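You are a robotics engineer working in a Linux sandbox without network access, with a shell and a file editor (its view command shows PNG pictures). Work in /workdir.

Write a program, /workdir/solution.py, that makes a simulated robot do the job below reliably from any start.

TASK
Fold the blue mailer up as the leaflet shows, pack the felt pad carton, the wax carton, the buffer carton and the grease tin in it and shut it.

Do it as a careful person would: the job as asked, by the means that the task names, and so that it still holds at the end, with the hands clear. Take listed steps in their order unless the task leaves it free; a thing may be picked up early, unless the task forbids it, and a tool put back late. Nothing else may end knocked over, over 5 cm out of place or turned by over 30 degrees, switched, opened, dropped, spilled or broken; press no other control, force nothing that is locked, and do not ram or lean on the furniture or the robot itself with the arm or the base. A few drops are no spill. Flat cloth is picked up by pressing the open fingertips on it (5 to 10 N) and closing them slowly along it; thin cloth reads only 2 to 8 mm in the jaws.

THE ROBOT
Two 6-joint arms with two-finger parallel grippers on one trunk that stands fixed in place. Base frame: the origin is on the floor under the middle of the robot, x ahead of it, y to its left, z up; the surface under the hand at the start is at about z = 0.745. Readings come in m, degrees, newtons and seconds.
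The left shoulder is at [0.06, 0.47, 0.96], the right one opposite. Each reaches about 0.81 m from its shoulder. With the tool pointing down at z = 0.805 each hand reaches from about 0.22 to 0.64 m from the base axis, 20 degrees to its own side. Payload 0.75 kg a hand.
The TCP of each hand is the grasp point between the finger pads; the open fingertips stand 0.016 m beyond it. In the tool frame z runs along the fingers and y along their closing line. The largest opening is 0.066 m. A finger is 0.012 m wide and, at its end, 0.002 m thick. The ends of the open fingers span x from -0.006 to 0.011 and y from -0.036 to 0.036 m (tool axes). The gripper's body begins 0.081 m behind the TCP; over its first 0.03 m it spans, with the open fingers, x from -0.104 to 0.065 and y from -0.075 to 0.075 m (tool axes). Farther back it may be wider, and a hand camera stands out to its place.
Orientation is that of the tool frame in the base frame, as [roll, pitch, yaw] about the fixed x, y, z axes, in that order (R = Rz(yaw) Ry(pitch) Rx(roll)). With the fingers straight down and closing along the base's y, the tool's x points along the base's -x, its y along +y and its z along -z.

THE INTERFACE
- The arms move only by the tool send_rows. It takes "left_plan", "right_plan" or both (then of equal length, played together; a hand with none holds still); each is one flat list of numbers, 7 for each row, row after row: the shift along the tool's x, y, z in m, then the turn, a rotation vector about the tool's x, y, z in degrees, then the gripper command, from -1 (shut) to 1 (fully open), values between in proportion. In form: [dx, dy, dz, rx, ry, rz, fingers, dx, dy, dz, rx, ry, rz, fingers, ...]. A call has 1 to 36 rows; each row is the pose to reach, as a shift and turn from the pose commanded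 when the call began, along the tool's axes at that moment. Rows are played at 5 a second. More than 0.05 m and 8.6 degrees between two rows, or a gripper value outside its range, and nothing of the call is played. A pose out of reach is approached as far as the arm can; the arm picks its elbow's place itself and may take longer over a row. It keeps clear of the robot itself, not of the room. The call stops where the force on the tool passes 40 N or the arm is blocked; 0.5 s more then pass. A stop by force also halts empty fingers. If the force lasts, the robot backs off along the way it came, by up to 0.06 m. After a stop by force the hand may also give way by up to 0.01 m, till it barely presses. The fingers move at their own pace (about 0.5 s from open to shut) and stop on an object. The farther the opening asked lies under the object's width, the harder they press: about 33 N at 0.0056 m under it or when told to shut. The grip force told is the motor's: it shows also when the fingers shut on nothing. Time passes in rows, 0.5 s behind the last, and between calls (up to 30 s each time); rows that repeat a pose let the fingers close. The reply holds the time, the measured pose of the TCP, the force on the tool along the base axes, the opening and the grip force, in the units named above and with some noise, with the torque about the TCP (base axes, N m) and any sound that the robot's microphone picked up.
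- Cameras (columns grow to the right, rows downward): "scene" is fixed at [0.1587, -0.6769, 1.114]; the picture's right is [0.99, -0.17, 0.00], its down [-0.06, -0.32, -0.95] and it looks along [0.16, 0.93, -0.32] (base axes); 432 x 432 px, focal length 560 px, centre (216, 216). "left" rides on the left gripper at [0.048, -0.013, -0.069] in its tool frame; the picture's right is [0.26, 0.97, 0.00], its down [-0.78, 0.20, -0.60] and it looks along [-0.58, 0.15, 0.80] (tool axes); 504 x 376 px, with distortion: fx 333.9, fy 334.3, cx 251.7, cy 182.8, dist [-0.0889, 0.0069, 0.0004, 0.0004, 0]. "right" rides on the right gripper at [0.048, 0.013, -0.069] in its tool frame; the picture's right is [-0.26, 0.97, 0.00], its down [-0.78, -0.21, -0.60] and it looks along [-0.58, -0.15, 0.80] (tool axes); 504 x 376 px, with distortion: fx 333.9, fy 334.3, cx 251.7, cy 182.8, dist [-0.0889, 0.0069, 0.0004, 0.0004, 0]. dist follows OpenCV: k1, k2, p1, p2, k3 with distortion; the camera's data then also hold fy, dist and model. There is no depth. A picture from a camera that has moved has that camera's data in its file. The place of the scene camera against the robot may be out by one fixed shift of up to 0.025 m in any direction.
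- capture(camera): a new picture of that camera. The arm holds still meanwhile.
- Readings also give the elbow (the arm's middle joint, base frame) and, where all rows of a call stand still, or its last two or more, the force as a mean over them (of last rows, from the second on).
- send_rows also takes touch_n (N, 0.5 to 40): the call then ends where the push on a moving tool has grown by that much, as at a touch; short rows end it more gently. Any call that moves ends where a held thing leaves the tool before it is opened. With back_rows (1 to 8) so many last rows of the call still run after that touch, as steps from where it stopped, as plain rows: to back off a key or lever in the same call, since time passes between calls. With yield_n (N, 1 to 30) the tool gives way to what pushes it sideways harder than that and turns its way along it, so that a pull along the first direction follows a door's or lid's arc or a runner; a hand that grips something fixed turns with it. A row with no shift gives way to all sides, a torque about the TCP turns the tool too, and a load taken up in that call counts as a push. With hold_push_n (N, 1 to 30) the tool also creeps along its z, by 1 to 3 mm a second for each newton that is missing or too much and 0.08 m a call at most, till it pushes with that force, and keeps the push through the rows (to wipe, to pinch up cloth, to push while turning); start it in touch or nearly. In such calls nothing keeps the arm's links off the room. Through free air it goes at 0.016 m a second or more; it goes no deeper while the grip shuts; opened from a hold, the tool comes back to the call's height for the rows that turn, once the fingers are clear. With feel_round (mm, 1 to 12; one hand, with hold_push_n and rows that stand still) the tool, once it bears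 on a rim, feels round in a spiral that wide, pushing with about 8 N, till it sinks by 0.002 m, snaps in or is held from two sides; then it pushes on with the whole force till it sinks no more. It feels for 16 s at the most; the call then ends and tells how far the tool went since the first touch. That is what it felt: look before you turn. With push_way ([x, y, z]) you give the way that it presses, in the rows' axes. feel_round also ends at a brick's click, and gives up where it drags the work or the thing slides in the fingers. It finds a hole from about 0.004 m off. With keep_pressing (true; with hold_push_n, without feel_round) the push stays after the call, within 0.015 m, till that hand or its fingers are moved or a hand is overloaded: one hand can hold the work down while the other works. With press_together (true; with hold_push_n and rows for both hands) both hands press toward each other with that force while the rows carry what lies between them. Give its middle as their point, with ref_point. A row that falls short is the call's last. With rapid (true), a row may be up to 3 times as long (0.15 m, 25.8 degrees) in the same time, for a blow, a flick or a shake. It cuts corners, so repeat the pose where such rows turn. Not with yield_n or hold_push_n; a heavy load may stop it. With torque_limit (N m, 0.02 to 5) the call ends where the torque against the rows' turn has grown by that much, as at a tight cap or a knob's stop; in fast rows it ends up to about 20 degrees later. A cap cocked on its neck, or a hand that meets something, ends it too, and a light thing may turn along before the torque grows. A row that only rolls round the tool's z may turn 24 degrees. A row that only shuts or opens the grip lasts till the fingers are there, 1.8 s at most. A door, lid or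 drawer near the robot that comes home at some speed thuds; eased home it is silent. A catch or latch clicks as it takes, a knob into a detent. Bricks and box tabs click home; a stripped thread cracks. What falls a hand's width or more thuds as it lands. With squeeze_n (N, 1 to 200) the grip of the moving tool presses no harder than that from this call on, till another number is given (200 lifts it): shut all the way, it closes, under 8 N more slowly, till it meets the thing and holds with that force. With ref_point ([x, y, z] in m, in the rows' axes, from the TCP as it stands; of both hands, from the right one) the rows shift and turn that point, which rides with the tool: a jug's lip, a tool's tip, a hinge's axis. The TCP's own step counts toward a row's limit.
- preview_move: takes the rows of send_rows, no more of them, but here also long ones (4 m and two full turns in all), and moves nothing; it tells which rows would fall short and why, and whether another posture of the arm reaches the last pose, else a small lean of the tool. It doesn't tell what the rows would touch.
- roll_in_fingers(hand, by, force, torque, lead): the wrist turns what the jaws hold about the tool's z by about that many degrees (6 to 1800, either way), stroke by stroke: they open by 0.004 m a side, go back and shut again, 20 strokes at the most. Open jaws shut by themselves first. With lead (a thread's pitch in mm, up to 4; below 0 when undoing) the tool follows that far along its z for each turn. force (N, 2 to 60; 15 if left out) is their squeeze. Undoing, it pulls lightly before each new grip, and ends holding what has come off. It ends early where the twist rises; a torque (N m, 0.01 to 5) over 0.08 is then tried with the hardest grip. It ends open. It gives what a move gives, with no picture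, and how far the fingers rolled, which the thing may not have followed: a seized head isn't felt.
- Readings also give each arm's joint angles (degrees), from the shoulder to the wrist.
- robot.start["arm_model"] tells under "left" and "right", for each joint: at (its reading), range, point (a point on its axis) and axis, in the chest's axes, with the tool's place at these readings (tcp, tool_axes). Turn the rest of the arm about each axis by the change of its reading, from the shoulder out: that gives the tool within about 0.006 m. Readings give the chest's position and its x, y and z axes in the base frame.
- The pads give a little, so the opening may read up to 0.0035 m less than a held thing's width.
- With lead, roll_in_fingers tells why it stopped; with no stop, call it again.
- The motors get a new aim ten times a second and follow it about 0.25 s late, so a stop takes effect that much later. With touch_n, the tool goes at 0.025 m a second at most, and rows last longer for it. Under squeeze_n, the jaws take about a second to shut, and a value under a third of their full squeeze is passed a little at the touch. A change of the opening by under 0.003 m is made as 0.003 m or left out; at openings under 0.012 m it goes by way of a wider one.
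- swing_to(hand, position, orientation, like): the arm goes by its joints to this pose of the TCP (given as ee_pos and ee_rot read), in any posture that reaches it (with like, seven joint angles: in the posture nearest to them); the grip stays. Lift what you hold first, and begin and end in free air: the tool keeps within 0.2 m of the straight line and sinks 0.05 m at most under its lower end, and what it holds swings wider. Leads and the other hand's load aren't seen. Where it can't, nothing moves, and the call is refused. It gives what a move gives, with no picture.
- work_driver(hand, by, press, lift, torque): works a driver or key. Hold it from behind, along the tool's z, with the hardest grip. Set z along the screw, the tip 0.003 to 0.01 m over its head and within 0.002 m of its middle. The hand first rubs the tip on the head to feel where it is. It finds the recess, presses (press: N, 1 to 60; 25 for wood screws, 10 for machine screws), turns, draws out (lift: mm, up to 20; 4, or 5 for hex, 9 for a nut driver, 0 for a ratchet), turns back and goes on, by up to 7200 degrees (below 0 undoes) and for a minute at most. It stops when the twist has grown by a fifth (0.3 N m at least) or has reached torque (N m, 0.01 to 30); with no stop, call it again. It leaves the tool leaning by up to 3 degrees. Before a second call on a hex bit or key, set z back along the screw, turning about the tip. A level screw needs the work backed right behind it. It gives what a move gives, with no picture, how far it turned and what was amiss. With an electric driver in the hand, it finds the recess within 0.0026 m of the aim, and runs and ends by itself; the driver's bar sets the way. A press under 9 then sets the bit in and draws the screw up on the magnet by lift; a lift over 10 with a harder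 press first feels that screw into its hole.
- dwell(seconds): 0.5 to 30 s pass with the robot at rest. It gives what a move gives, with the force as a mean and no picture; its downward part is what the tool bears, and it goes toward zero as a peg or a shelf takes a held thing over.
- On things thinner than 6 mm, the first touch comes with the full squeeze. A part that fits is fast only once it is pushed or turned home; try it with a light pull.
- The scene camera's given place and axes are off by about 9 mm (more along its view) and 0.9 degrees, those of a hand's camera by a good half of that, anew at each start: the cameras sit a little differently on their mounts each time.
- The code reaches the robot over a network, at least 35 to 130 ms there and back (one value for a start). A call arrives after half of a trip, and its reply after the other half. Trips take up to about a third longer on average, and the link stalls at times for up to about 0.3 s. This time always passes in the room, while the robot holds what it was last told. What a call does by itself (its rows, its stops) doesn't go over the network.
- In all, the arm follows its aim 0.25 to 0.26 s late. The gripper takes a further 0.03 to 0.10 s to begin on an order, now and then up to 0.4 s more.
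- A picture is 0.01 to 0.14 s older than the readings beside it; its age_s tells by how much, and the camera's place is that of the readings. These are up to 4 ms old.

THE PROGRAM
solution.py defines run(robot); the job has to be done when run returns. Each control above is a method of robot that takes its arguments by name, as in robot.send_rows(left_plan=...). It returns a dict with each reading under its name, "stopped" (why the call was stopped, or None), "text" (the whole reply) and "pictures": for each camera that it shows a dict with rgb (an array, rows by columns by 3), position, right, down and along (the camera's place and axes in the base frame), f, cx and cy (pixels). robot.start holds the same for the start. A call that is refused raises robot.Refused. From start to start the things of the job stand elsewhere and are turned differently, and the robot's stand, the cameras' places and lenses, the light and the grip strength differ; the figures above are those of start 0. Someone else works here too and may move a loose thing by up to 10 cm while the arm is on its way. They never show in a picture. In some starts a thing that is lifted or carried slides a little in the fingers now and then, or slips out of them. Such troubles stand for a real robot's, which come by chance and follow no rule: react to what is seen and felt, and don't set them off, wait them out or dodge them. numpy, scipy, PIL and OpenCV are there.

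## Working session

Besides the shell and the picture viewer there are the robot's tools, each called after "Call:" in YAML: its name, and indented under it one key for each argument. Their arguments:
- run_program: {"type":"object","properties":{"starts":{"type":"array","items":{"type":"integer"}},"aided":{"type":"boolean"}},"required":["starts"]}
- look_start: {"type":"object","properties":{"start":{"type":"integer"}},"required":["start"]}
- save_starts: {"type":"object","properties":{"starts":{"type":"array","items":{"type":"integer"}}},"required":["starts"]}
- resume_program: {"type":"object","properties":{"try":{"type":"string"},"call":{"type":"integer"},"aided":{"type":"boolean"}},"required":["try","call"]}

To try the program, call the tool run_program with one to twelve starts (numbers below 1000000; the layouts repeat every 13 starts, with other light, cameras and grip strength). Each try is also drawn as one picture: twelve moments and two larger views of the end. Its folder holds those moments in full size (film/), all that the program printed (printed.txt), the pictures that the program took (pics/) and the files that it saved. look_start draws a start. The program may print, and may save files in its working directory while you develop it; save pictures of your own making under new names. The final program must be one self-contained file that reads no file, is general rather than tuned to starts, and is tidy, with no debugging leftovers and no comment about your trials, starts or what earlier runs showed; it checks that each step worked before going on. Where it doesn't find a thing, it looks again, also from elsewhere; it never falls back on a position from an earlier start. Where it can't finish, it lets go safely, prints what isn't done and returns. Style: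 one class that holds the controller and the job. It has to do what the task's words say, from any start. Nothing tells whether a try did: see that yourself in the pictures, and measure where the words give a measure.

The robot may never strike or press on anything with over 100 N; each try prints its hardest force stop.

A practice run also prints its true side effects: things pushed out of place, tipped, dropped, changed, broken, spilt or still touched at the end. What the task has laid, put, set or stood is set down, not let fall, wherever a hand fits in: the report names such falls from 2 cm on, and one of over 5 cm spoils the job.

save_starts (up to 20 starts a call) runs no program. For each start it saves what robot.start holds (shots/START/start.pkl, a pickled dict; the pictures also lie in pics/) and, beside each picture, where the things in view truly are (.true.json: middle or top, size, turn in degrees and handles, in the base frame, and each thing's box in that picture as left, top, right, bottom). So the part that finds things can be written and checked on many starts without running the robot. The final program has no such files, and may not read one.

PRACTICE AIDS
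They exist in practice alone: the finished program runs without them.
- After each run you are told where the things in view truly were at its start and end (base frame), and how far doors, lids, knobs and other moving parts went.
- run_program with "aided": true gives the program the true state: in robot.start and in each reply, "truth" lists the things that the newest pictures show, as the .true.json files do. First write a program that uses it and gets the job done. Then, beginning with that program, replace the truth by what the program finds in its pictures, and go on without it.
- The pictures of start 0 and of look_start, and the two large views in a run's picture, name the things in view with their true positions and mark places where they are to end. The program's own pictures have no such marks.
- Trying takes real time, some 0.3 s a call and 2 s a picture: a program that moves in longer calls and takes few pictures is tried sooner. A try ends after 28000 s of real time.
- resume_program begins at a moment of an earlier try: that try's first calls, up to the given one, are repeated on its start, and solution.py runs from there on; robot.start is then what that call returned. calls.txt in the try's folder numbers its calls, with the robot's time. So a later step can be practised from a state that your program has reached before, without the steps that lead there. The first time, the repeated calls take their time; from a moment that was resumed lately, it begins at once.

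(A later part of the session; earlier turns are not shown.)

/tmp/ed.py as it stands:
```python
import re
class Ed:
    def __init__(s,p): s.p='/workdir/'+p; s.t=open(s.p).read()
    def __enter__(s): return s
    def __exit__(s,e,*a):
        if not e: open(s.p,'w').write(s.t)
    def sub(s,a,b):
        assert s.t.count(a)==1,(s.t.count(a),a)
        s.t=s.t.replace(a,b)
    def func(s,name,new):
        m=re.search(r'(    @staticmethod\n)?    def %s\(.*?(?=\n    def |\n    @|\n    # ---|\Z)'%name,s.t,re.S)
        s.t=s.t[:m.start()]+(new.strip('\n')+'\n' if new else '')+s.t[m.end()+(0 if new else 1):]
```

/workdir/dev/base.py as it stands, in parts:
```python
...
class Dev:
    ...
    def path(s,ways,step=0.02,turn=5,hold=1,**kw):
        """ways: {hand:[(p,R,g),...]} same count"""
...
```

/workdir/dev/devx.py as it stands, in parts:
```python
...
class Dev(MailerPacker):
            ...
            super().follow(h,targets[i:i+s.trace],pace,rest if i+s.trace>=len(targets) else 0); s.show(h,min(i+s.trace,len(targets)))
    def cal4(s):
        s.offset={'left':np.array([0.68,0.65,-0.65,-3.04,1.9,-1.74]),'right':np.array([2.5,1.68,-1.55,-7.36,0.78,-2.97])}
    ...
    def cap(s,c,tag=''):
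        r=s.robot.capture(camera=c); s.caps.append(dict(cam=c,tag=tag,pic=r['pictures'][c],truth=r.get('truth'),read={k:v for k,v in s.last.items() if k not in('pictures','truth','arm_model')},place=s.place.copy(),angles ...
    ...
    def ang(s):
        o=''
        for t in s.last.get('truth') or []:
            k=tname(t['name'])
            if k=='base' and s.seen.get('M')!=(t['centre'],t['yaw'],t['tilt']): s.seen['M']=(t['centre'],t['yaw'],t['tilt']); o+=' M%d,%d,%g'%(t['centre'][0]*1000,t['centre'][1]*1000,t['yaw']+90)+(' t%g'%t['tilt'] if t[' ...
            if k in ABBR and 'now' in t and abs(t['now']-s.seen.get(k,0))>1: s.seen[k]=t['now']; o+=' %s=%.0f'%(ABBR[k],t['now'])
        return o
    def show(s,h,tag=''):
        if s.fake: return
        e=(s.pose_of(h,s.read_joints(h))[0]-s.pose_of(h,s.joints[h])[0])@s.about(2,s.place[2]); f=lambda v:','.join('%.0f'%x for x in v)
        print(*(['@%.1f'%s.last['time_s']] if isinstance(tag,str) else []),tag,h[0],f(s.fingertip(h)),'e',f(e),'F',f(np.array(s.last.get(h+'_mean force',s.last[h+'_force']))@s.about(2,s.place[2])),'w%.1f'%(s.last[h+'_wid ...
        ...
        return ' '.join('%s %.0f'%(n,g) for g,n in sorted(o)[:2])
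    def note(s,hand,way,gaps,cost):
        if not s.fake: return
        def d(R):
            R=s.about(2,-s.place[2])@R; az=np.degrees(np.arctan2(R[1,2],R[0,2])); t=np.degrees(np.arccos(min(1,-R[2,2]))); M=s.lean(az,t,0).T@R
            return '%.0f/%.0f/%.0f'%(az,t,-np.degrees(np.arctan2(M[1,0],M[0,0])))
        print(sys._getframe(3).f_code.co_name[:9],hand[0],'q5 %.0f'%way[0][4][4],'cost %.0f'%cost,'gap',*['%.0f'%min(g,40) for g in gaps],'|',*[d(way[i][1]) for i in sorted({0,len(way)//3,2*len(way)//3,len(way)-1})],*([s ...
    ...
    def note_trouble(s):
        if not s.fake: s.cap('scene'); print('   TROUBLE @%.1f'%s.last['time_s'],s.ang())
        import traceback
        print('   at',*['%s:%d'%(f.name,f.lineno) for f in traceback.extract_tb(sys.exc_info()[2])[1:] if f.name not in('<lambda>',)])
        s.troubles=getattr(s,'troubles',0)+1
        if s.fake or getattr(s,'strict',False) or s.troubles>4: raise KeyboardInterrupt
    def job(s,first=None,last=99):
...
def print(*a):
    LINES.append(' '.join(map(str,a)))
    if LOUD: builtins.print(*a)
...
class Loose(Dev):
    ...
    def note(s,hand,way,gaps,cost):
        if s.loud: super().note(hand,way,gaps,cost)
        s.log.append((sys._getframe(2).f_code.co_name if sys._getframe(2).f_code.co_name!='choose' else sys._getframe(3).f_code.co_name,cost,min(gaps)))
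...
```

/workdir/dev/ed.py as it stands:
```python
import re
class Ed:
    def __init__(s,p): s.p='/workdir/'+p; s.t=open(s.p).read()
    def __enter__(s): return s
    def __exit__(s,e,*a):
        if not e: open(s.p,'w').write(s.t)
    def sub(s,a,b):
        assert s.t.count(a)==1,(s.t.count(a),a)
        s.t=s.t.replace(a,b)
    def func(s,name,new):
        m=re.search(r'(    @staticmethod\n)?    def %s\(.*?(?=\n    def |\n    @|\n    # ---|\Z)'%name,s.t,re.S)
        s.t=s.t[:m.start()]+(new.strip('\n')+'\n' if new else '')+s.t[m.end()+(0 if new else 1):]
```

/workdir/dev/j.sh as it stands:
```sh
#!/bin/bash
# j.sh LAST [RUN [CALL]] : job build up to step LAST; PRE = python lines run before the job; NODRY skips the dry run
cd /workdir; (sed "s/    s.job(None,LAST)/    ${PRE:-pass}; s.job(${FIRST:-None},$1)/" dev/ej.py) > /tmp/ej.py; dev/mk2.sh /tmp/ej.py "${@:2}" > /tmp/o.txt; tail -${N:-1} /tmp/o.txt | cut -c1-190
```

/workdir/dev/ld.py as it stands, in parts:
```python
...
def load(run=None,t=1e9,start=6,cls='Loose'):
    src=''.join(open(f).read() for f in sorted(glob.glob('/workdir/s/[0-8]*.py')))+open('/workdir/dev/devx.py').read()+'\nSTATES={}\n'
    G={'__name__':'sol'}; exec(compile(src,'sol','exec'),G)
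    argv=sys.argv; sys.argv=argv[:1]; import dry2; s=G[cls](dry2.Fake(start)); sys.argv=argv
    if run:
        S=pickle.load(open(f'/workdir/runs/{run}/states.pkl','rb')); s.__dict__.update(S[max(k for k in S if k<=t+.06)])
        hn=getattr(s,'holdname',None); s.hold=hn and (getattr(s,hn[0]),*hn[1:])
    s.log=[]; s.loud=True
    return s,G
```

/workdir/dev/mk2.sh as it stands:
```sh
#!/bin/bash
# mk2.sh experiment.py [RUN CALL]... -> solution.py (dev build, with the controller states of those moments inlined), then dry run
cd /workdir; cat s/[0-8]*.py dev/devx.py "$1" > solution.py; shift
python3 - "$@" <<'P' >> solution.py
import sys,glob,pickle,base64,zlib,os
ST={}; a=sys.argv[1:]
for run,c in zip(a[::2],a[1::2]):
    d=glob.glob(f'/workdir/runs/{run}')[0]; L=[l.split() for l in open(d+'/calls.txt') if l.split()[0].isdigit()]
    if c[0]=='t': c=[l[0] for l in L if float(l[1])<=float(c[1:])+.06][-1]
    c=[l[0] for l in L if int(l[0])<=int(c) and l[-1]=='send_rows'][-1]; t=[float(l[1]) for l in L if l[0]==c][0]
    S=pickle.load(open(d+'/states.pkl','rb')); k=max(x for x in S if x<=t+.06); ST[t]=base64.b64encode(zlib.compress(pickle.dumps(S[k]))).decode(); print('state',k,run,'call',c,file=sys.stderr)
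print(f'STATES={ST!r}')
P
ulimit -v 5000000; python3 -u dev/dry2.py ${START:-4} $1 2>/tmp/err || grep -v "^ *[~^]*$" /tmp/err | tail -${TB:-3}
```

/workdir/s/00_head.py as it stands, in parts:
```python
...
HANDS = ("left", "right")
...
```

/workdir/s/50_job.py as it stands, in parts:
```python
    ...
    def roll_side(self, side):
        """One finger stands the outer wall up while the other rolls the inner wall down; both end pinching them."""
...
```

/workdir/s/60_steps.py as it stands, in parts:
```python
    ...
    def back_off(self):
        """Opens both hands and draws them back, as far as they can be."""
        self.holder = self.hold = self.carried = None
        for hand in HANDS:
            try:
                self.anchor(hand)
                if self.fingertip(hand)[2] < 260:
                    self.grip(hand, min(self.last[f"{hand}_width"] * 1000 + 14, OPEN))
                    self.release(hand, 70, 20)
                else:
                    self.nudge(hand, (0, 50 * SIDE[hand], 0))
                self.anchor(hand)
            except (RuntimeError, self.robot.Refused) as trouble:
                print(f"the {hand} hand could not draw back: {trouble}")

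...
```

View /tmp/a.png

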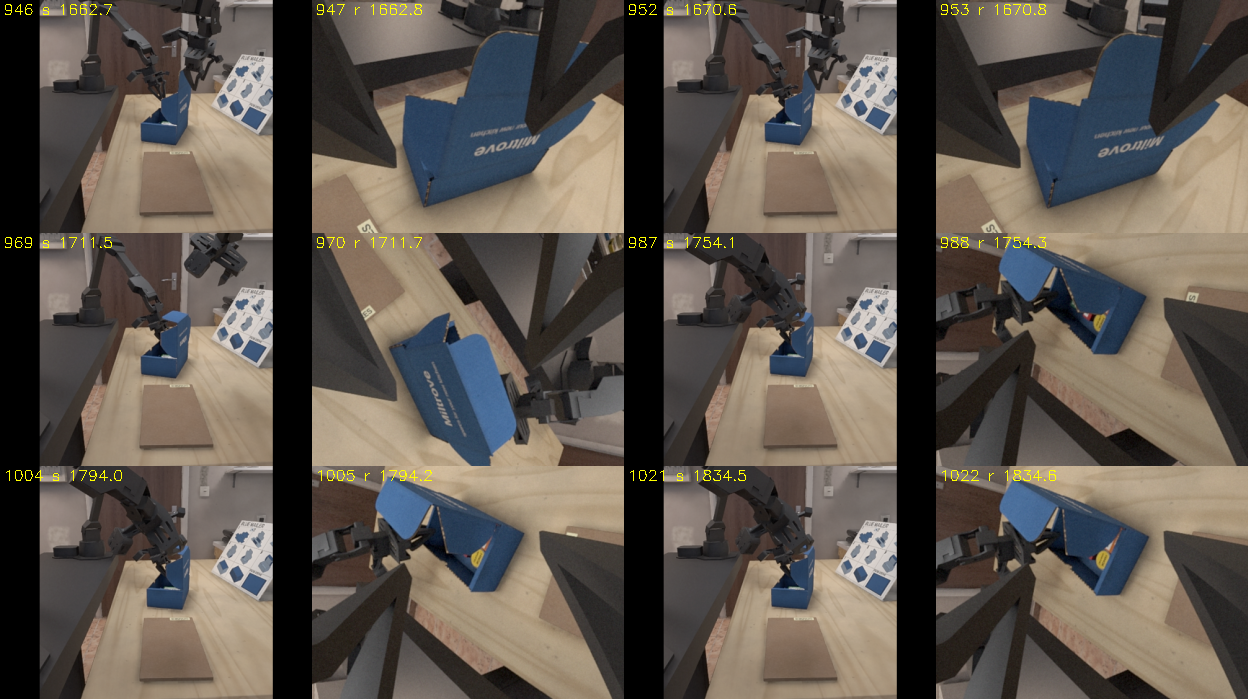

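```bash
cd /workdir && python3 - <<'E'
import sys; sys.path.insert(0,'dev')
from ed import Ed
with Ed('s/60_steps.py') as e:
    e.sub('''        """Opens both hands and draws them back, as far as they can be."""
        self.holder = self.hold = self.carried = None
        for hand in HANDS:
''','''        """Opens both hands and draws them back as far as they can be, the holding one last."""
        hands = sorted(HANDS, key=lambda hand: hand == self.holder)
        self.holder = self.hold = self.carried = None
        for hand in hands:
''')
s=open('dev/devx.py').read()
s=s.replace("    def cal4(s):",'''    def roll_side(s,side):
        s.trace=1
        try: super().roll_side(side)
        finally: s.trace=False; s.fake or s.cap('scene','rolled')
    def flatten(s,h,name,*a):
        s.trace=1 if 'wing' in name else False; s.snap=not s.fake and 'wing' in name
        try: super().flatten(h,name,*a)
        finally: s.trace=False; s.snap=False
    def grip(s,h,*a,**k):
        if getattr(s,'snap',False): s.cap('scene','sweep'); s.cap(h,'sweep'); s.trace=False
        super().grip(h,*a,**k)
    def cal4(s):''')
s=s.replace("        if not s.fake: s.cap('scene'); print('   TROUBLE @%.1f'%s.last['time_s'],s.ang())","        if not s.fake: [s.show(h,'trouble') for h in HANDS]; s.cap('scene'); print('   TROUBLE @%.1f'%s.last['time_s'],s.ang())")
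s=s.replace("s.troubles>4","s.troubles>6")
s=s.replace("    def note(s,hand,way,gaps,cost):\n        if not s.fake: return\n","    def note(s,hand,way,gaps,cost):\n        if not s.fake and (cost<8 or sys._getframe(3).f_code.co_name in('park','look_from')): return\n",1)
open('dev/devx.py','w').write(s)
E
START=6 N=2 dev/j.sh 21; nproc
```

```text
DONE @0
dry ok: robot 1100 s, cpu 31.0 s, max rotvec step 7.9
2
```

Call:
run_program:
  starts: [41,51,42,43]
  aided: true

```text
start 41: the program ran to its end; ended at 1602 s after 908 calls; force stops 1, the hardest at 40 N; side effects: none; picture: runs/121_start41/film.png
truly, at the start (base frame, m): blue mailer middle [0.316, 0.228, 0.746], turned -72.0 degrees; felt pad carton middle [0.39, -0.311, 0.763], turned -180.0 degrees; blue mailer inside top [0.32, 0.23, 0.748], turned -72.0 degrees; wax carton middle [0.39, -0.243, 0.763], turned -180.0 degrees; buffer carton middle [0.39, -0.177, 0.763], turned -180.0 degrees; grease tin middle [0.348, -0.107, 0.763], turned -180.0 degrees; blue mailer right back ear middle [0.444, 0.137, 0.746], turned to 0.0 degrees (shut 90.0, open 0.0); blue mailer right outer wall middle [0.359, 0.099, 0.746], turned to 0.0 degrees (shut 90.0, open 0.0); spares board middle [0.39, -0.213, 0.749], turned -180.0 degrees; blue mailer right wall top middle [0.37, 0.065, 0.746], turned to 0.0 degrees (shut 90.0, open 0.0); blue mailer back wall middle [0.405, 0.258, 0.746], turned to -0.0 degrees (shut 90.0, open 0.0); blue mailer right inner wall middle [0.381, 0.032, 0.746], turned to 0.0 degrees (shut 90.0, open 0.0); blue mailer right front ear middle [0.268, 0.078, 0.746], turned to -0.0 degrees (shut 90.0, open 0.0); blue mailer right lid wing middle [0.53, 0.177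, 0.746], turned to 0.0 degrees (shut 90.0, open 0.0); blue mailer front wall middle [0.227, 0.199, 0.746], turned to 0.0 degrees (shut 90.0, open 0.0); blue mailer lid middle [0.493, 0.287, 0.746], turned to -0.0 degrees (shut 90.0, open 0.0)
truly, at the end (base frame, m): blue mailer left wall top middle [0.443, 0.186, 0.812], turned to 81.1 degrees (shut 90.0, open 0.0); blue mailer left lid wing middle [0.44, 0.176, 0.785], turned to 93.9 degrees (shut 90.0, open 0.0); blue mailer left outer wall middle [0.444, 0.189, 0.779], turned to 89.6 degrees (shut 90.0, open 0.0); blue mailer left inner wall middle [0.442, 0.182, 0.781], turned to 98.2 degrees (shut 90.0, open 0.0); blue mailer right wall top middle [0.377, -0.003, 0.812], turned to 81.6 degrees (shut 90.0, open 0.0); blue mailer lid middle [0.41, 0.091, 0.809], turned to 91.2 degrees (shut 90.0, open 0.0); blue mailer front wall middle [0.351, 0.112, 0.779], turned to 89.4 degrees (shut 90.0, open 0.0); blue mailer tuck flap middle [0.354, 0.111, 0.778], turned to 88.4 degrees (shut 90.0, open 0.0); blue mailer right lid wing middle [0.38, 0.006, 0.785], turned to 94.4 degrees (shut 90.0, open 0.0); blue mailer right outer wall middle [0.375, -0.007, 0.779], turned to 89.6 degrees (shut 90.0, open 0.0); blue mailer right inner wall middle [0.378, 0.0, 0.78], turned to 97.7 degrees (shut 90.0, open 0.0); blue mailer back wall middle [0.467, 0.071, 0.779], turned to 91.0 degrees (shut 90.0, open 0.0); spares board middle [0.397, -0.209, 0.749], turned -179.0 degrees; mailer leaflet middle [0.804, 0.239, 0.878], turned -81.0 degrees
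truly, parts that move: blue mailer right back ear turns from 90 (shut) to 0 (open) degrees: 0 at the start, -9.8 to 146 on the way, 89.6 at the end; blue mailer right outer wall turns from 90 (shut) to 0 (open) degrees: 0 at the start, 0 to 91 on the way, 89.6 at the end; blue mailer right wall top turns from 90 (shut) to 0 (open) degrees: 0 at the start, 0 to 110.9 on the way, 81.6 at the end; blue mailer back wall turns from 90 (shut) to 0 (open) degrees: -0 at the start, -0 to 147.7 on the way, 91 at the end; blue mailer right inner wall turns from 90 (shut) to 0 (open) degrees: 0 at the start, -0.6 to 111.7 on the way, 97.7 at the end; blue mailer right front ear turns from 90 (shut) to 0 (open) degrees: -0 at the start, -10.4 to 170.7 on the way, 89.5 at the end; blue mailer right lid wing turns from 90 (shut) to 0 (open) degrees: 0 at the start, 0 to 172 on the way, 94.4 at the end; blue mailer front wall turns from 90 (shut) to 0 (open) degrees: 0 at the start, 0 to 148.7 on the way, 89.4 at the end
DONE @1602

start 51: the program ran to its end; ended at 1537 s after 944 calls; force stops 0; side effects: none; picture: runs/121_start51/film.png
truly, at the start (base frame, m): blue mailer middle [0.431, 0.313, 0.746], turned -71.0 degrees; felt pad carton middle [0.464, -0.048, 0.763], turned 46.0 degrees; blue mailer inside top [0.435, 0.315, 0.748], turned -71.0 degrees; wax carton middle [0.513, -0.095, 0.763], turned 46.0 degrees; buffer carton middle [0.56, -0.141, 0.763], turned 46.0 degrees; grease tin middle [0.64, -0.159, 0.763], turned 46.0 degrees; blue mailer front wall middle [0.342, 0.283, 0.746], turned to 0.0 degrees (shut 90.0, open 0.0); blue mailer right outer wall middle [0.475, 0.185, 0.746], turned to 0.0 degrees (shut 90.0, open 0.0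); blue mailer right front ear middle [0.385, 0.163, 0.746], turned to -0.0 degrees (shut 90.0, open 0.0); blue mailer back wall middle [0.52, 0.344, 0.746], turned to -0.0 degrees (shut 90.0, open 0.0); blue mailer right wall top middle [0.487, 0.151, 0.746], turned to 0.0 degrees (shut 90.0, open 0.0); blue mailer right back ear middle [0.56, 0.223, 0.746], turned to 0.0 degrees (shut 90.0, open 0.0); blue mailer right inner wall middle [0.499, 0.117, 0.746], turned to 0.0 degrees (shut 90.0, open 0.0); blue mailer left outer wall middle [0.387, 0.442, 0.746], turned to 0.0 degrees (shut 90.0, open 0.0); blue mailer left front ear middle [0.302, 0.404, 0.746], turned to -0.0 degrees (shut 90.0, open 0.0); blue mailer left back ear middle [0.477, 0.464, 0.746], turned to 0.0 degrees (shut 90.0, open 0.0)
truly, at the end (base frame, m): blue mailer left wall top middle [0.44, 0.302, 0.812], turned to 81.7 degrees (shut 90.0, open 0.0); blue mailer left lid wing middle [0.438, 0.292, 0.785], turned to 94.2 degrees (shut 90.0, open 0.0); blue mailer left outer wall middle [0.441, 0.305, 0.779], turned to 89.6 degrees (shut 90.0, open 0.0); blue mailer left inner wall middle [0.439, 0.298, 0.78], turned to 97.6 degrees (shut 90.0, open 0.0); blue mailer right wall top middle [0.38, 0.111, 0.812], turned to 80.5 degrees (shut 90.0, open 0.0); blue mailer lid middle [0.41, 0.206, 0.809], turned to 91.1 degrees (shut 90.0, open 0.0); blue mailer right outer wall middle [0.379, 0.108, 0.779], turned to 89.7 degrees (shut 90.0, open 0.0); blue mailer right lid wing middle [0.383, 0.12, 0.785], turned to 93.1 degrees (shut 90.0, open 0.0); blue mailer right inner wall middle [0.381, 0.115, 0.781], turned to 98.8 degrees (shut 90.0, open 0.0); blue mailer front wall middle [0.351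, 0.225, 0.779], turned to 89.2 degrees (shut 90.0, open 0.0); blue mailer tuck flap middle [0.354, 0.224, 0.778], turned to 88.6 degrees (shut 90.0, open 0.0); blue mailer back wall middle [0.468, 0.188, 0.779], turned to 91.2 degrees (shut 90.0, open 0.0); spares board middle [0.544, -0.114, 0.749], turned 45.0 degrees
truly, parts that move: blue mailer front wall turns from 90 (shut) to 0 (open) degrees: 0 at the start, 0 to 148.3 on the way, 89.2 at the end; blue mailer right outer wall turns from 90 (shut) to 0 (open) degrees: 0 at the start, 0 to 90.6 on the way, 89.7 at the end; blue mailer right front ear turns from 90 (shut) to 0 (open) degrees: -0 at the start, -9.4 to 168.1 on the way, 89.6 at the end; blue mailer back wall turns from 90 (shut) to 0 (open) degrees: -0 at the start, -0 to 147.6 on the way, 91.2 at the end; blue mailer right wall top turns from 90 (shut) to 0 (open) degrees: 0 at the start, 0 to 115.2 on the way, 80.5 at the end; blue mailer right back ear turns from 90 (shut) to 0 (open) degrees: 0 at the start, -9.6 to 144.7 on the way, 89.6 at the end; blue mailer right inner wall turns from 90 (shut) to 0 (open) degrees: 0 at the start, -0.5 to 117 on the way, 98.8 at the end; blue mailer left outer wall turns from 90 (shut) to 0 (open) degrees: 0 at the start, 0 to 90.4 on the way, 89.6 at the end
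DONE @1537

start 42: the program ran to its end; ended at 1522 s after 907 calls; force stops 0; side effects: none; picture: runs/121_start42/film.png
truly, at the start (base frame, m): blue mailer middle [0.377, 0.241, 0.746], turned -101.0 degrees; felt pad carton middle [0.452, -0.258, 0.763], turned -140.0 degrees; blue mailer inside top [0.381, 0.24, 0.748], turned -101.0 degrees; wax carton middle [0.408, -0.206, 0.763], turned -140.0 degrees; buffer carton middle [0.366, -0.156, 0.763], turned -140.0 degrees; grease tin middle [0.288, -0.129, 0.763], turned -140.0 degrees; blue mailer right outer wall middle [0.35, 0.107, 0.746], turned to 0.0 degrees (shut 90.0, open 0.0); blue mailer back wall middle [0.469, 0.222, 0.746], turned to -0.0 degrees (shut 90.0, open 0.0); blue mailer front wall middle [0.285, 0.259, 0.746], turned to 0.0 degrees (shut 90.0, open 0.0); blue mailer right back ear middle [0.442, 0.097, 0.746], turned to 0.0 degrees (shut 90.0, open 0.0); blue mailer right wall top middle [0.343, 0.072, 0.746], turned to 0.0 degrees (shut 90.0, open 0.0); blue mailer right front ear middle [0.261, 0.134, 0.746], turned to -0.0 degrees (shut 90.0, open 0.0); blue mailer right inner wall middle [0.336, 0.038, 0.746], turned to 0.0 degrees (shut 90.0, open 0.0); blue mailer left outer wall middle [0.403, 0.374, 0.746], turned to 0.0 degrees (shut 90.0, open 0.0); blue mailer lid middle [0.559, 0.204, 0.746], turned to -0.0 degrees (shut 90.0, open 0.0); blue mailer right lid wing middle [0.537, 0.09, 0.746], turned to 0.0 degrees (shut 90.0, open 0.0)
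truly, at the end (base frame, m): blue mailer left wall top middle [0.44, 0.236, 0.812], turned to 81.2 degrees (shut 90.0, open 0.0); blue mailer left lid wing middle [0.437, 0.226, 0.785], turned to 94.3 degrees (shut 90.0, open 0.0); blue mailer left outer wall middle [0.441, 0.239, 0.779], turned to 89.6 degrees (shut 90.0, open 0.0); blue mailer left inner wall middle [0.438, 0.232, 0.781], turned to 98.1 degrees (shut 90.0, open 0.0); blue mailer right wall top middle [0.371, 0.048, 0.812], turned to 79.9 degrees (shut 90.0, open 0.0); blue mailer lid middle [0.406, 0.142, 0.809], turned to 91.2 degrees (shut 90.0, open 0.0); blue mailer right lid wing middle [0.374, 0.056, 0.785], turned to 93.1 degrees (shut 90.0, open 0.0); blue mailer right outer wall middle [0.37, 0.045, 0.779], turned to 89.7 degrees (shut 90.0, open 0.0); blue mailer right inner wall middle [0.372, 0.051, 0.781], turned to 99.4 degrees (shut 90.0, open 0.0); blue mailer back wall middle [0.462, 0.121, 0.779], turned to 91.0 degrees (shut 90.0, open 0.0); blue mailer tuck flap middle [0.35, 0.162, 0.778], turned to 88.4 degrees (shut 90.0, open 0.0); blue mailer front wall middle [0.347, 0.163, 0.779], turned to 89.3 degrees (shut 90.0, open 0.0); spares board middle [0.398, -0.169, 0.749], turned -135.0 degrees; mailer leaflet middle [0.803, 0.247, 0.878], turned -88.0 degrees
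truly, parts that move: blue mailer right outer wall turns from 90 (shut) to 0 (open) degrees: 0 at the start, 0 to 90.8 on the way, 89.7 at the end; blue mailer back wall turns from 90 (shut) to 0 (open) degrees: -0 at the start, -0 to 147.8 on the way, 91 at the end; blue mailer front wall turns from 90 (shut) to 0 (open) degrees: 0 at the start, 0 to 148.5 on the way, 89.3 at the end; blue mailer right back ear turns from 90 (shut) to 0 (open) degrees: 0 at the start, -9.8 to 146.7 on the way, 89.6 at the end; blue mailer right wall top turns from 90 (shut) to 0 (open) degrees: 0 at the start, 0 to 95.4 on the way, 79.9 at the end; blue mailer right front ear turns from 90 (shut) to 0 (open) degrees: -0 at the start, -9.8 to 168.9 on the way, 89.6 at the end; blue mailer right inner wall turns from 90 (shut) to 0 (open) degrees: 0 at the start, -0.1 to 117.7 on the way, 99.4 at the end; blue mailer left outer wall turns from 90 (shut) to 0 (open) degrees: 0 at the start, 0 to 90.4 on the way, 89.6 at the end
DONE @1522

start 43: the program ran to its end; ended at 1472 s after 864 calls; force stops 0; side effects: none; picture: runs/121_start43/film.png
truly, at the start (base frame, m): blue mailer middle [0.386, 0.152, 0.746], turned -84.0 degrees; felt pad carton middle [0.424, -0.345, 0.763], turned -169.0 degrees; blue mailer inside top [0.39, 0.152, 0.748], turned -84.0 degrees; wax carton middle [0.41, -0.278, 0.763], turned -169.0 degrees; buffer carton middle [0.398, -0.213, 0.763], turned -169.0 degrees; grease tin middle [0.343, -0.153, 0.763], turned -169.0 degrees; blue mailer right front ear middle [0.306, 0.016, 0.746], turned to -0.0 degrees (shut 90.0, open 0.0); blue mailer right outer wall middle [0.399, 0.016, 0.746], turned to 0.0 degrees (shut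 90.0, open 0.0); blue mailer right wall top middle [0.402, -0.019, 0.746], turned to 0.0 degrees (shut 90.0, open 0.0); blue mailer front wall middle [0.292, 0.143, 0.746], turned to 0.0 degrees (shut 90.0, open 0.0); blue mailer right inner wall middle [0.406, -0.054, 0.746], turned to 0.0 degrees (shut 90.0, open 0.0); blue mailer right back ear middle [0.49, 0.034, 0.746], turned to 0.0 degrees (shut 90.0, open 0.0); spares board middle [0.405, -0.249, 0.749], turned -169.0 degrees; blue mailer back wall middle [0.479, 0.161, 0.746], turned to -0.0 degrees (shut 90.0, open 0.0); blue mailer left front ear middle [0.281, 0.27, 0.746], turned to -0.0 degrees (shut 90.0, open 0.0); blue mailer left outer wall middle [0.372, 0.287, 0.746], turned to 0.0 degrees (shut 90.0, open 0.0)
truly, at the end (base frame, m): blue mailer left wall top middle [0.443, 0.157, 0.812], turned to 82.6 degrees (shut 90.0, open 0.0); blue mailer right wall top middle [0.368, -0.029, 0.812], turned to 81.2 degrees (shut 90.0, open 0.0); blue mailer left lid wing middle [0.44, 0.147, 0.785], turned to 93.6 degrees (shut 90.0, open 0.0); blue mailer left outer wall middle [0.444, 0.16, 0.779], turned to 89.6 degrees (shut 90.0, open 0.0); blue mailer left inner wall middle [0.442, 0.153, 0.78], turned to 96.8 degrees (shut 90.0, open 0.0); blue mailer right lid wing middle [0.372, -0.021, 0.785], turned to 92.9 degrees (shut 90.0, open 0.0); blue mailer right inner wall middle [0.369, -0.026, 0.781], turned to 98.1 degrees (shut 90.0, open 0.0); blue mailer right outer wall middle [0.366, -0.032, 0.779], turned to 89.6 degrees (shut 90.0, open 0.0); blue mailer lid middle [0.405, 0.064, 0.809], turned to 91.0 degrees (shut 90.0, open 0.0); blue mailer front wall middle [0.348, 0.087, 0.779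], turned to 89.2 degrees (shut 90.0, open 0.0); blue mailer tuck flap middle [0.351, 0.086, 0.778], turned to 88.6 degrees (shut 90.0, open 0.0); blue mailer back wall middle [0.462, 0.041, 0.779], turned to 91.2 degrees (shut 90.0, open 0.0); spares board middle [0.402, -0.251, 0.749], turned -168.0 degrees; mailer leaflet middle [0.858, 0.184, 0.878], turned -89.0 degrees
truly, parts that move: blue mailer right front ear turns from 90 (shut) to 0 (open) degrees: -0 at the start, -9.3 to 172 on the way, 89.5 at the end; blue mailer right outer wall turns from 90 (shut) to 0 (open) degrees: 0 at the start, 0 to 90.4 on the way, 89.6 at the end; blue mailer right wall top turns from 90 (shut) to 0 (open) degrees: 0 at the start, -0.1 to 111 on the way, 81.2 at the end; blue mailer front wall turns from 90 (shut) to 0 (open) degrees: 0 at the start, 0 to 148.1 on the way, 89.2 at the end; blue mailer right inner wall turns from 90 (shut) to 0 (open) degrees: 0 at the start, -0.1 to 112 on the way, 98.1 at the end; blue mailer right back ear turns from 90 (shut) to 0 (open) degrees: 0 at the start, -8.5 to 143.7 on the way, 89.6 at the end; blue mailer back wall turns from 90 (shut) to 0 (open) degrees: -0 at the start, -0 to 146.6 on the way, 91.2 at the end; blue mailer left front ear turns from 90 (shut) to 0 (open) degrees: -0 at the start, -32.5 to 161.8 on the way, 89.5 at the end
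DONE @1471
```

```bash
cd /workdir; for r in 41 51 42 43; do echo "#### $r"; awk '/^== 8 /{p=1} /^== 9 /{p=0} p' runs/121_start$r/trace.txt | grep -v "sq[0-9]" | cut -c1-150 | awk '/upright/{q=1} q' | head -17; done
```

```text
#### 41
@812.8 upright l 32,114,47 e 3,2,-0 F 2,5,13 w1.8  M385,128,30 lbe=71 bw=84
@814 obs34 0.11 385,133,31 e0,5,1 riw=-3(1)
roll_side r q5 55 cost 36 gap 22 23 23 32 33 16 16 15 12 11 7 | 66/57/103 66/57/103 43/28/133 -11/20/-168 fw:b[ 39 -35 -55] 9 fw:f 13
@820.1 past wing r -12,-140,63 e -0,6,4 F -10,-2,4 w65.8  rwt=72 riw=2 row=56 rfe=89 rbe=83
1 r -14,-112,57 e -1,8,5 F -9,-2,4 w65.8  M385,127,30 rwt=81 row=71 riw=3 rbe=86
2 r -13,-94,55 e -1,5,4 F -10,-4,4 w66.1  rwt=75 row=84 rbe=89
3 r -11,-90,52 e 2,-6,1 F -5,-9,-1 w66.1  M385,127,30 rwt=72 row=90 rfe=98 riw=6 rbe=90
4 r -9,-86,46 e 3,-5,5 F -3,-7,3 w62.6  rwt=70 riw=27 rbe=98
5 r -7,-85,36 e 5,-6,4 F 4,-4,6 w57.0  M385,128,30 riw=51 rwt=68 rfe=94 rbe=90
6 r -9,-85,28 e 3,-4,4 F -7,-7,5 w50.4  riw=67 rwt=66 rfe=92
7 r -9,-89,22 e 3,-4,3 F -1,-4,5 w39.9  riw=81 row=88 rfe=89 rwt=67
8 r -10,-93,17 e 2,-4,1 F -13,-8,4 w29.7  riw=92
9 r -11,-96,14 e 1,-4,0 F -8,-6,5 w25.2  riw=98
@843.5 pinch r -8,-103,14 e 4,-12,0 F 2,-2,6 w8.8  M385,129,31 row=90 riw=111 rwt=69
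@855 obs35 0.05 380,139,31 e1,2,1 rbe=76(90) rwt=60(69) riw=118(111)
clamp l q5 26 cost 14 gap 33 21 22 | -90/20/0 -90/20/0 -90/20/0
@863.9 pinch l -63,55,48 e -0,0,-0 F -1,4,3 w2.4  M379,138,30 riw=110 rwt=70 fw=87
#### 51
@755.8 upright l 31,111,48 e 1,-1,1 F 2,8,16 w1.9  M379,130,29 t1 lfe=84 bw=85
@757 obs34 0.11 382,128,29 e3,-2,-0 lfe=79(84)
roll_side r q5 61 cost 39 gap 24 27 32 32 18 15 13 13 12 10 7 | 78/56/97 78/56/97 43/28/133 -11/20/-168 fw:b[ 42 -35 -56] 8 rfe:b[ 43  12 -51] 13
@762.4 past wing r -12,-142,63 e 0,3,4 F -10,-2,3 w65.6  M379,129,29 rwt=72 row=52 rfe=87 rbe=83
1 r -13,-114,57 e -1,7,5 F -10,-2,4 w65.6  rwt=82 riw=3 row=66 rbe=86
2 r -13,-94,57 e -1,4,5 F -12,-5,4 w65.9  rwt=78 row=79 rbe=88
3 r -12,-87,55 e 0,-3,4 F -7,-9,-0 w65.9  M380,129,29 rwt=69 row=90 rfe=99 rbe=90
4 r -9,-85,45 e 3,-4,5 F 6,-5,3 w60.2  M380,129,29 rwt=66 riw=35 rbe=93
5 r -9,-83,35 e 3,-4,4 F -9,-8,7 w56.3  riw=60 rwt=59 rfe=95 rbe=90
6 r -8,-85,27 e 4,-4,4 F -2,-5,7 w49.0  M380,130,29 riw=75 row=88 rwt=60 rfe=90
7 r -9,-88,21 e 3,-3,2 F -7,-6,5 w38.7  riw=92 lbe=71 rwt=57
8 r -10,-91,17 e 2,-2,2 F 1,0,4 w32.3  M381,131,30 riw=95 rwt=62 lfe=82
9 r -11,-95,15 e 1,-4,1 F -12,-8,3 w24.6  riw=104
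@783.6 pinch r -9,-102,15 e 3,-11,1 F -14,-11,5 w8.6  M382,131,30 row=90 riw=117
@797 obs35 0.05 379,134,30 e3,-4,-0 rbe=74(90) rwt=60(64)
clamp l q5 29 cost 10 gap 34 22 22 | -90/20/-0 -90/20/-0 -90/20/-0
@805.7 pinch l -62,56,47 e 1,0,-1 F -0,4,2 w2.6  M378,139,29 riw=115 rwt=65 fw=86 bw=86
#### 42
@758.4 upright l 33,112,47 e 4,0,0 F 3,7,15 w1.7  M373,121,28 lbe=70 bw=84
@760 obs33 0.09 383,124,29 e10,3,1 lfe=79(83) riw=2(8)
roll_side r q5 66 cost 37 gap 24 40 39 31 18 16 15 15 12 11 7 | 78/56/97 78/56/97 43/28/133 -11/20/-168 fw:b[ 40 -35 -55] 9 fw:f 14
@765.1 past wing r -12,-143,62 e 0,3,3 F -11,-3,4 w66.0  rwt=63 riw=9 row=54 rfe=88 rbe=83
1 r -11,-116,56 e 0,5,4 F -11,-3,4 w66.0  M373,121,28 rwt=75 row=68 riw=11 rbe=86
2 r -13,-94,56 e -1,5,4 F -12,-5,5 w66.0  M373,121,28 rwt=72 row=80 rbe=88
3 r -10,-88,53 e 2,-3,2 F -9,-9,1 w66.0  M373,121,29 rwt=64 row=90 riw=13 rfe=96 rbe=90
4 r -8,-85,46 e 4,-4,5 F 7,-4,2 w60.1  rwt=67 riw=35 rfe=98 rbe=95
5 r -7,-83,36 e 5,-4,5 F -9,-7,9 w57.4  riw=57 rwt=62 rfe=96 rbe=94
6 r -7,-84,28 e 5,-2,4 F -9,-9,6 w51.5  riw=75 rwt=58 rfe=93 rbe=90
7 r -11,-88,18 e 1,-4,-1 F 4,-1,5 w38.3  M374,121,29 riw=94 row=89 rfe=89
8 r -10,-91,15 e 2,-3,-0 F -10,-8,2 w30.4  M374,122,29 riw=101 lfe=82
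9 r -11,-94,13 e 1,-3,-1 F -14,-10,4 w25.4  riw=105 rwt=60
@785.6 pinch r -8,-102,13 e 4,-10,-1 F -4,-6,6 w8.6  M375,122,30 row=90 riw=118 rwt=62
@797 obs34 0.05 381,131,30 e12,1,1 rbe=81(90)
clamp l q5 30 cost 11 gap 34 24 22 | -90/20/-0 -90/20/-0 -90/20/-0
@805.8 pinch l -63,54,49 e 0,-1,1 F -2,4,2 w2.6  M371,131,28 riw=116 rwt=63 lfe=83 fw=85 bw=86
#### 43
@753.2 upright l 28,112,45 e -1,1,-2 F 1,-2,8 w2.0  M387,128,29 lbe=72 bw=87
@755 obs34 0.11 382,127,29 e-5,-1,-0 riw=-5(8)
roll_side r q5 63 cost 50 gap 24 27 22 27 16 12 9 9 9 9 7 | 78/56/97 78/56/97 43/28/133 -11/20/-168 fw:b[ 38 -35 -55] 9 lid:b[-122   10  -85] 11
@759.9 past wing r -13,-141,62 e -1,4,3 F -11,-1,4 w66.0  M386,128,29 rwt=66 riw=9 row=51 rfe=89 rbe=85
1 r -14,-114,56 e -2,7,4 F -11,-2,4 w66.0  rwt=79 row=65 riw=11 rbe=88
2 r -14,-93,55 e -2,6,3 F -13,-4,4 w66.0  M386,128,29 t1 rwt=77 row=78
3 r -12,-85,54 e 0,-0,3 F -4,-8,-1 w66.0  M387,129,29 rwt=67 row=90 rfe=98 rbe=90
4 r -10,-83,45 e 2,-2,5 F 8,-4,2 w61.4  M387,129,30 rwt=66 lbe=71 riw=35
5 r -7,-81,35 e 5,-1,4 F 3,-2,4 w57.1  M388,130,30 riw=59 row=89 rwt=62 rfe=92
6 r -8,-82,27 e 4,-1,3 F -10,-7,6 w48.4  M387,130,29 riw=78 rfe=91 lbe=73 rwt=59
7 r -10,-86,19 e 2,-1,1 F 9,1,0 w38.3  riw=92 rfe=89 lbe=74
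8 r -12,-89,16 e 0,-0,0 F -12,-7,5 w30.4  M386,129,29 riw=101
9 r -12,-93,13 e 0,-1,-1 F 8,4,-0 w26.6  M386,129,29 riw=102 rwt=64
@783.1 pinch r -12,-97,13 e -0,-5,-1 F -6,-5,2 w8.9  M385,132,28 row=90 riw=112 lbe=76 rwt=68
@796 obs35 0.10 380,135,29 e-3,-1,1 bw=92 rbe=75(90) rwt=60(68) riw=118(112)
@804.4 pinch l -65,42,47 e -2,2,-1 F -2,7,2 w2.6  M383,136,28 fw=87 lbe=75 bw=91 rw=-1
@822 obs36 0.06 380,137,28 e-2,-0,0 bw=91 row=90? rwt=81 riw=99
```

```bash
cd /workdir && for r in 41 51 42 43; do echo "#### $r"; awk '/^== 17 /{p=1} /^== 18 /{p=0} p' runs/121_start$r/trace.txt | cut -c1-130 | head -16; done; grep -B6 -A2 TROUBLE runs/121_start*/trace.txt | cut -c18-200
```

```text
#### 41
== 17 right wing folded @1385
bend r q5 -45 cost 45 gap 40 20 20 20 20 20 20 19 19 19 33 40 | 90/70/178 67/69/178 20/69/180 41/69/179
1 r 67,-133,140 e 2,0,5 F -3,-4,4 w10.5  M409,64,-20 lwt=81 rw=35
2 r 57,-126,139 e 3,0,3 F 0,-2,-1 w25.5  rw=37
3 r 52,-116,141 e -0,1,4 F -2,-7,5 w40.3  M409,64,-20 rw=58
4 r 50,-102,143 e -3,3,6 F -4,-7,4 w52.2  M409,64,-20 t1 rw=80
5 r 51,-90,144 e -1,2,7 F -2,-9,4 w52.5  rw=100 lid=0
6 r 57,-78,144 e 4,1,7 F -3,-8,4 w46.5  M409,65,-20 rw=120 lid=-2 flap=73
7 r 61,-68,142 e 5,-0,6 F -3,-7,4 w38.5  rw=139 lid=-3
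8 r 60,-60,141 e 1,1,5 F -3,-8,5 w28.7  rw=148
9 r 61,-55,141 e -1,1,5 F -4,-8,4 w18.9  rw=162 lid=-1
@1421.8 flat r 61,-55,141 e -1,2,5 F -3,-8,5 w9.5  M409,65,-21 rw=172 lid=1
@1432 obs62 0.10 409,69,-20 e0,4,1 lid=-1 rw=93?
#### 51
== 17 right wing folded @1337
bend r q5 -50 cost 45 gap 40 20 20 20 20 20 20 20 20 20 33 40 | 91/70/178 68/69/178 20/68/179 42/69/179
1 r 68,-133,137 e 2,-0,2 F -2,-4,4 w10.2  M406,69,-19 lwt=81 rw=33
2 r 58,-125,137 e 3,1,1 F 2,3,-3 w25.3 
3 r 53,-116,137 e 0,1,1 F -1,-7,4 w40.3  M406,69,-19 rw=54
4 r 51,-103,139 e -2,2,2 F -2,-9,4 w52.2  rw=77
5 r 53,-91,139 e -0,1,3 F -2,-9,4 w52.2  rw=98
6 r 58,-78,139 e 5,0,3 F -3,-8,5 w46.4  rw=122 lid=-2 flap=82
7 r 63,-70,138 e 6,-1,2 F -2,-8,5 w38.4  rw=140 lid=-3
8 r 60,-61,137 e 0,0,1 F -4,-7,4 w28.5  rw=148
9 r 62,-55,136 e -1,1,0 F -5,-8,4 w19.8  rw=161
@1369.8 flat r 59,-54,137 e -4,2,1 F -4,-9,5 w8.3  M405,71,-19 rw=172 lid=2
@1380 obs62 0.06 407,67,-20 e2,-4,-1 lid=-1 rw=92?
#### 42
== 17 right wing folded @1318
bend r q5 -44 cost 44 gap 40 20 20 20 20 20 20 18 19 19 33 40 | 90/70/179 67/70/179 20/70/180 41/70/180
1 r 64,-133,137 e 0,-0,2 F -3,-5,4 w9.2  rw=34
2 r 54,-127,137 e 2,-1,1 F -0,-4,3 w25.1  M401,61,-19 rw=38
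3 r 47,-117,137 e -3,-0,2 F -1,-8,5 w39.9  rw=59
4 r 45,-103,138 e -5,2,3 F -2,-9,5 w51.8  M401,61,-20 t1 rw=81
5 r 47,-90,138 e -3,1,3 F -2,-8,5 w52.1  M401,61,-20 rw=101
6 r 51,-79,139 e 1,-1,4 F -3,-9,4 w46.2  rw=118 lid=-2 flap=75
7 r 56,-69,138 e 3,-1,3 F -4,-8,5 w38.3  rw=136
8 r 55,-61,137 e -1,-1,2 F -3,-9,6 w29.4  rw=147
9 r 57,-56,137 e -3,0,2 F -4,-8,5 w17.8  rw=162 lid=1
@1354.0 flat r 56,-56,137 e -4,1,2 F -3,-10,6 w8.9  M400,63,-21 rw=172
@1364 obs61 0.06 411,65,-20 e11,2,1 lid=-0 rw=92?
#### 43
== 17 right wing folded @1303
bend r q5 -49 cost 44 gap 40 20 20 20 20 20 20 18 18 18 33 40 | 90/70/179 67/70/179 20/70/-180 41/70/180
1 r 62,-131,138 e -1,1,2 F -3,-5,5 w9.4  M410,66,-20 rw=33
2 r 52,-124,137 e 1,2,2 F 1,-1,-1 w25.3  rw=36
3 r 46,-115,138 e -4,2,2 F -2,-8,5 w40.2  rw=58
4 r 43,-101,138 e -6,4,2 F -3,-8,6 w52.2  rw=81
5 r 45,-88,140 e -4,3,4 F -3,-9,4 w52.2  M410,66,-20 t1 rw=99
6 r 49,-77,140 e -1,2,4 F -3,-8,5 w46.6  M410,66,-20 rw=118 flap=81
7 r 54,-67,139 e 1,1,3 F -4,-8,3 w37.6  M411,66,-20 rw=135 lid=-3
8 r 54,-60,138 e -2,1,3 F -4,-8,4 w28.7  M411,67,-20 rw=145
9 r 56,-55,138 e -3,1,2 F -4,-8,4 w19.2  rw=159 lid=-0
@1338.0 flat r 57,-55,137 e -3,1,2 F -3,-9,4 w8.6  M410,67,-20 rw=172 lid=1
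@1348 obs62 0.13 407,66,-20 e-3,-1,-0 lid=-2 flap=67(80) rw=95?
trace.txt-@368 obs6 0.07 318,165,5 e0,1,0 bw=74? lbe=3 rbe=-10?
trace.txt-== 1 front wall up @368
trace.txt-slide l q5 35 cost 14 gap 16 20 21 40 40 40 40 40 | -90/10/180 -90/10/180 -90/10/180 -90/10/180
trace.txt-front wall up: the left arm was stopped: stopped in row 4 (left hand): the force on the tool passed its limit at 40 N (the readings are from after the stop); the commanded p
trace.txt-@384.5 trouble l 27,-12,5 e -1,1,-0 F -2,2,-0 w57.7  M358,151,6 bw=71 lfe=1 lbe=3 rbe=-10
trace.txt-@384.5 trouble r -88,-34,220 e 0,-1,-3 F 2,2,4 w66.1 
trace.txt:   TROUBLE @384.5 
trace.txt-   at raise_wall:1515 shift_blank:1483 slide:991 follow:1763 follow:382 play:1760 play:337
trace.txt-@399 obs7 0.07 358,152,6 e0,1,-0 fw=-0 lfe=2 rfe=1
```

```bash
cd /workdir && for r in 41 51; do python3 - $r <<'E'
import sys
r=sys.argv[1]; A,B=([l.split() for l in open(f'runs/{n}_start{r}/calls.txt')] for n in (120,121))
k=next(i for i,(a,b) in enumerate(zip(A,B)) if a[3]!=b[3]); j=next(i for i,(a,b) in enumerate(zip(A,B)) if abs(float(a[1])-float(b[1]))>1.5)
print(r,'kind differs at',A[k],B[k],'time at',A[j],B[j])
E
done; grep -h "cal \|^==" runs/121_start41/trace.txt | cut -c1-170 | tr '\n' ';' | head -c 1500; echo; cat dev/ld.py; grep obs runs/121_start41/trace.txt | tail -14 | cut -c1-100
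```

```text
41 kind differs at ['22', '53.5', 's', 'capture'] ['22', '55.7', 's', 'send_rows'] time at ['10', '22.4', 's', 'send_rows'] ['10', '20.7', 's', 'send_rows']
51 kind differs at ['6', '9.5', 's', 'send_rows'] ['6', '8.6', 's', 'capture'] time at ['7', '9.5', 's', 'capture'] ['7', '12.9', 's', 'send_rows']
== -2 blank and goods found @0;@78 cal s2 l4 l3 l3 l4 s2 r3 r3 r3 r6 s2 [ 0.2  1.1  0.2 -0.1  0.3] [-0.2 -1.1  0.   0.1  0.3];== -1 blank laid out @89;@271 cal s2 l4 l3 l3 l4 s2 r3 r3 r3 r6 s2 s3 l3 l4 l4 l5 l-3 l-4 l-3 s3 r4 r4 r-4 r-4 r-4 r-4 r-4 s3 [ 0.3  1.1  0.1 -0.2  0.4] [-0.1 -1.   0.3 -0.1  0.3];== 0 back wall up @271;== 1 front wall up @368;== 2 left front ear in @524;== 3 left back ear in @589;== 4 right front ear in @610;== 5 right back ear in @668;== 6 right side raised @695;== 7 right side creased @724;== 8 right side locked @766;== 9 left side raised @885;== 10 left side creased @986;== 11 left side locked @1019;== 12 felt pad carton packed @1092;== 13 wax carton packed @1166;== 14 buffer carton packed @1214;== 15 grease tin packed @1258;== 16 flap folded @1301;== 17 right wing folded @1385;== 18 left wing folded @1432;== 19 lid shut @1506;== 20 board back in its place @1566;== 21 lid still shut @1602;
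import sys,pickle,glob,runpy,numpy as np
sys.path.insert(0,'/workdir/dev'); np.set_printoptions(suppress=True,precision=1,linewidth=200)
def load(run=None,t=1e9,start=6,cls='Loose'):
    src=''.join(open(f).read() for f in sorted(glob.glob('/workdir/s/[0-8]*.py')))+open('/workdir/dev/devx.py').read()+'\nSTATES={}\n'
    G={'__name__':'sol'}; exec(compile(src,'sol','exec'),G)
    argv=sys.argv; sys.argv=argv[:1]; import dry2; s=G[cls](dry2.Fake(start)); sys.argv=argv
    if run:
        S=pickle.load(open(f'/workdir/runs/{run}/states.pkl','rb')); s.__dict__.update(S[max(k for k in S if k<=t+.06)])
        hn=getattr(s,'holdname',None); s.hold=hn and (getattr(s,hn[0]),*hn[1:])
    s.log=[]; s.loud=True
    return s,G
@1352 obs60 0.08 409,67,-20 e1,3,-0
@1385 obs61 0.13 409,66,-20 e1,2,-0 lid=-1 flap=75
@1432 obs62 0.10 409,69,-20 e0,4,1 lid=-1 rw=93?
@1443 obs63 0.10 410,67,-21 e1,2,0
@1451 obs64 0.10 410,65,-20 e1,0,1
@1458 obs65 0.12 411,66,-20 e2,0,1
@1506 obs66 0.09 411,66,-20 e1,-0,1 lid=-0 lw=93
@1517 obs67 0.11 411,68,-20 e1,2,1 flap=77(73)
@1526 obs68 0.12 411,69,-20 e1,3,1 flap=77(73)
@1535 obs69 0.12 411,69,-20 e1,3,1 flap=77(73)
@1566 obs70 0.06 409,67,-20 e2,2,0 lid=92
@1570 obs71 0.06 408,67,-20 
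@1585 obs72 0.06 410,92,-20 
@1602 obs73 0.06 410,92,-19  lid=90
```

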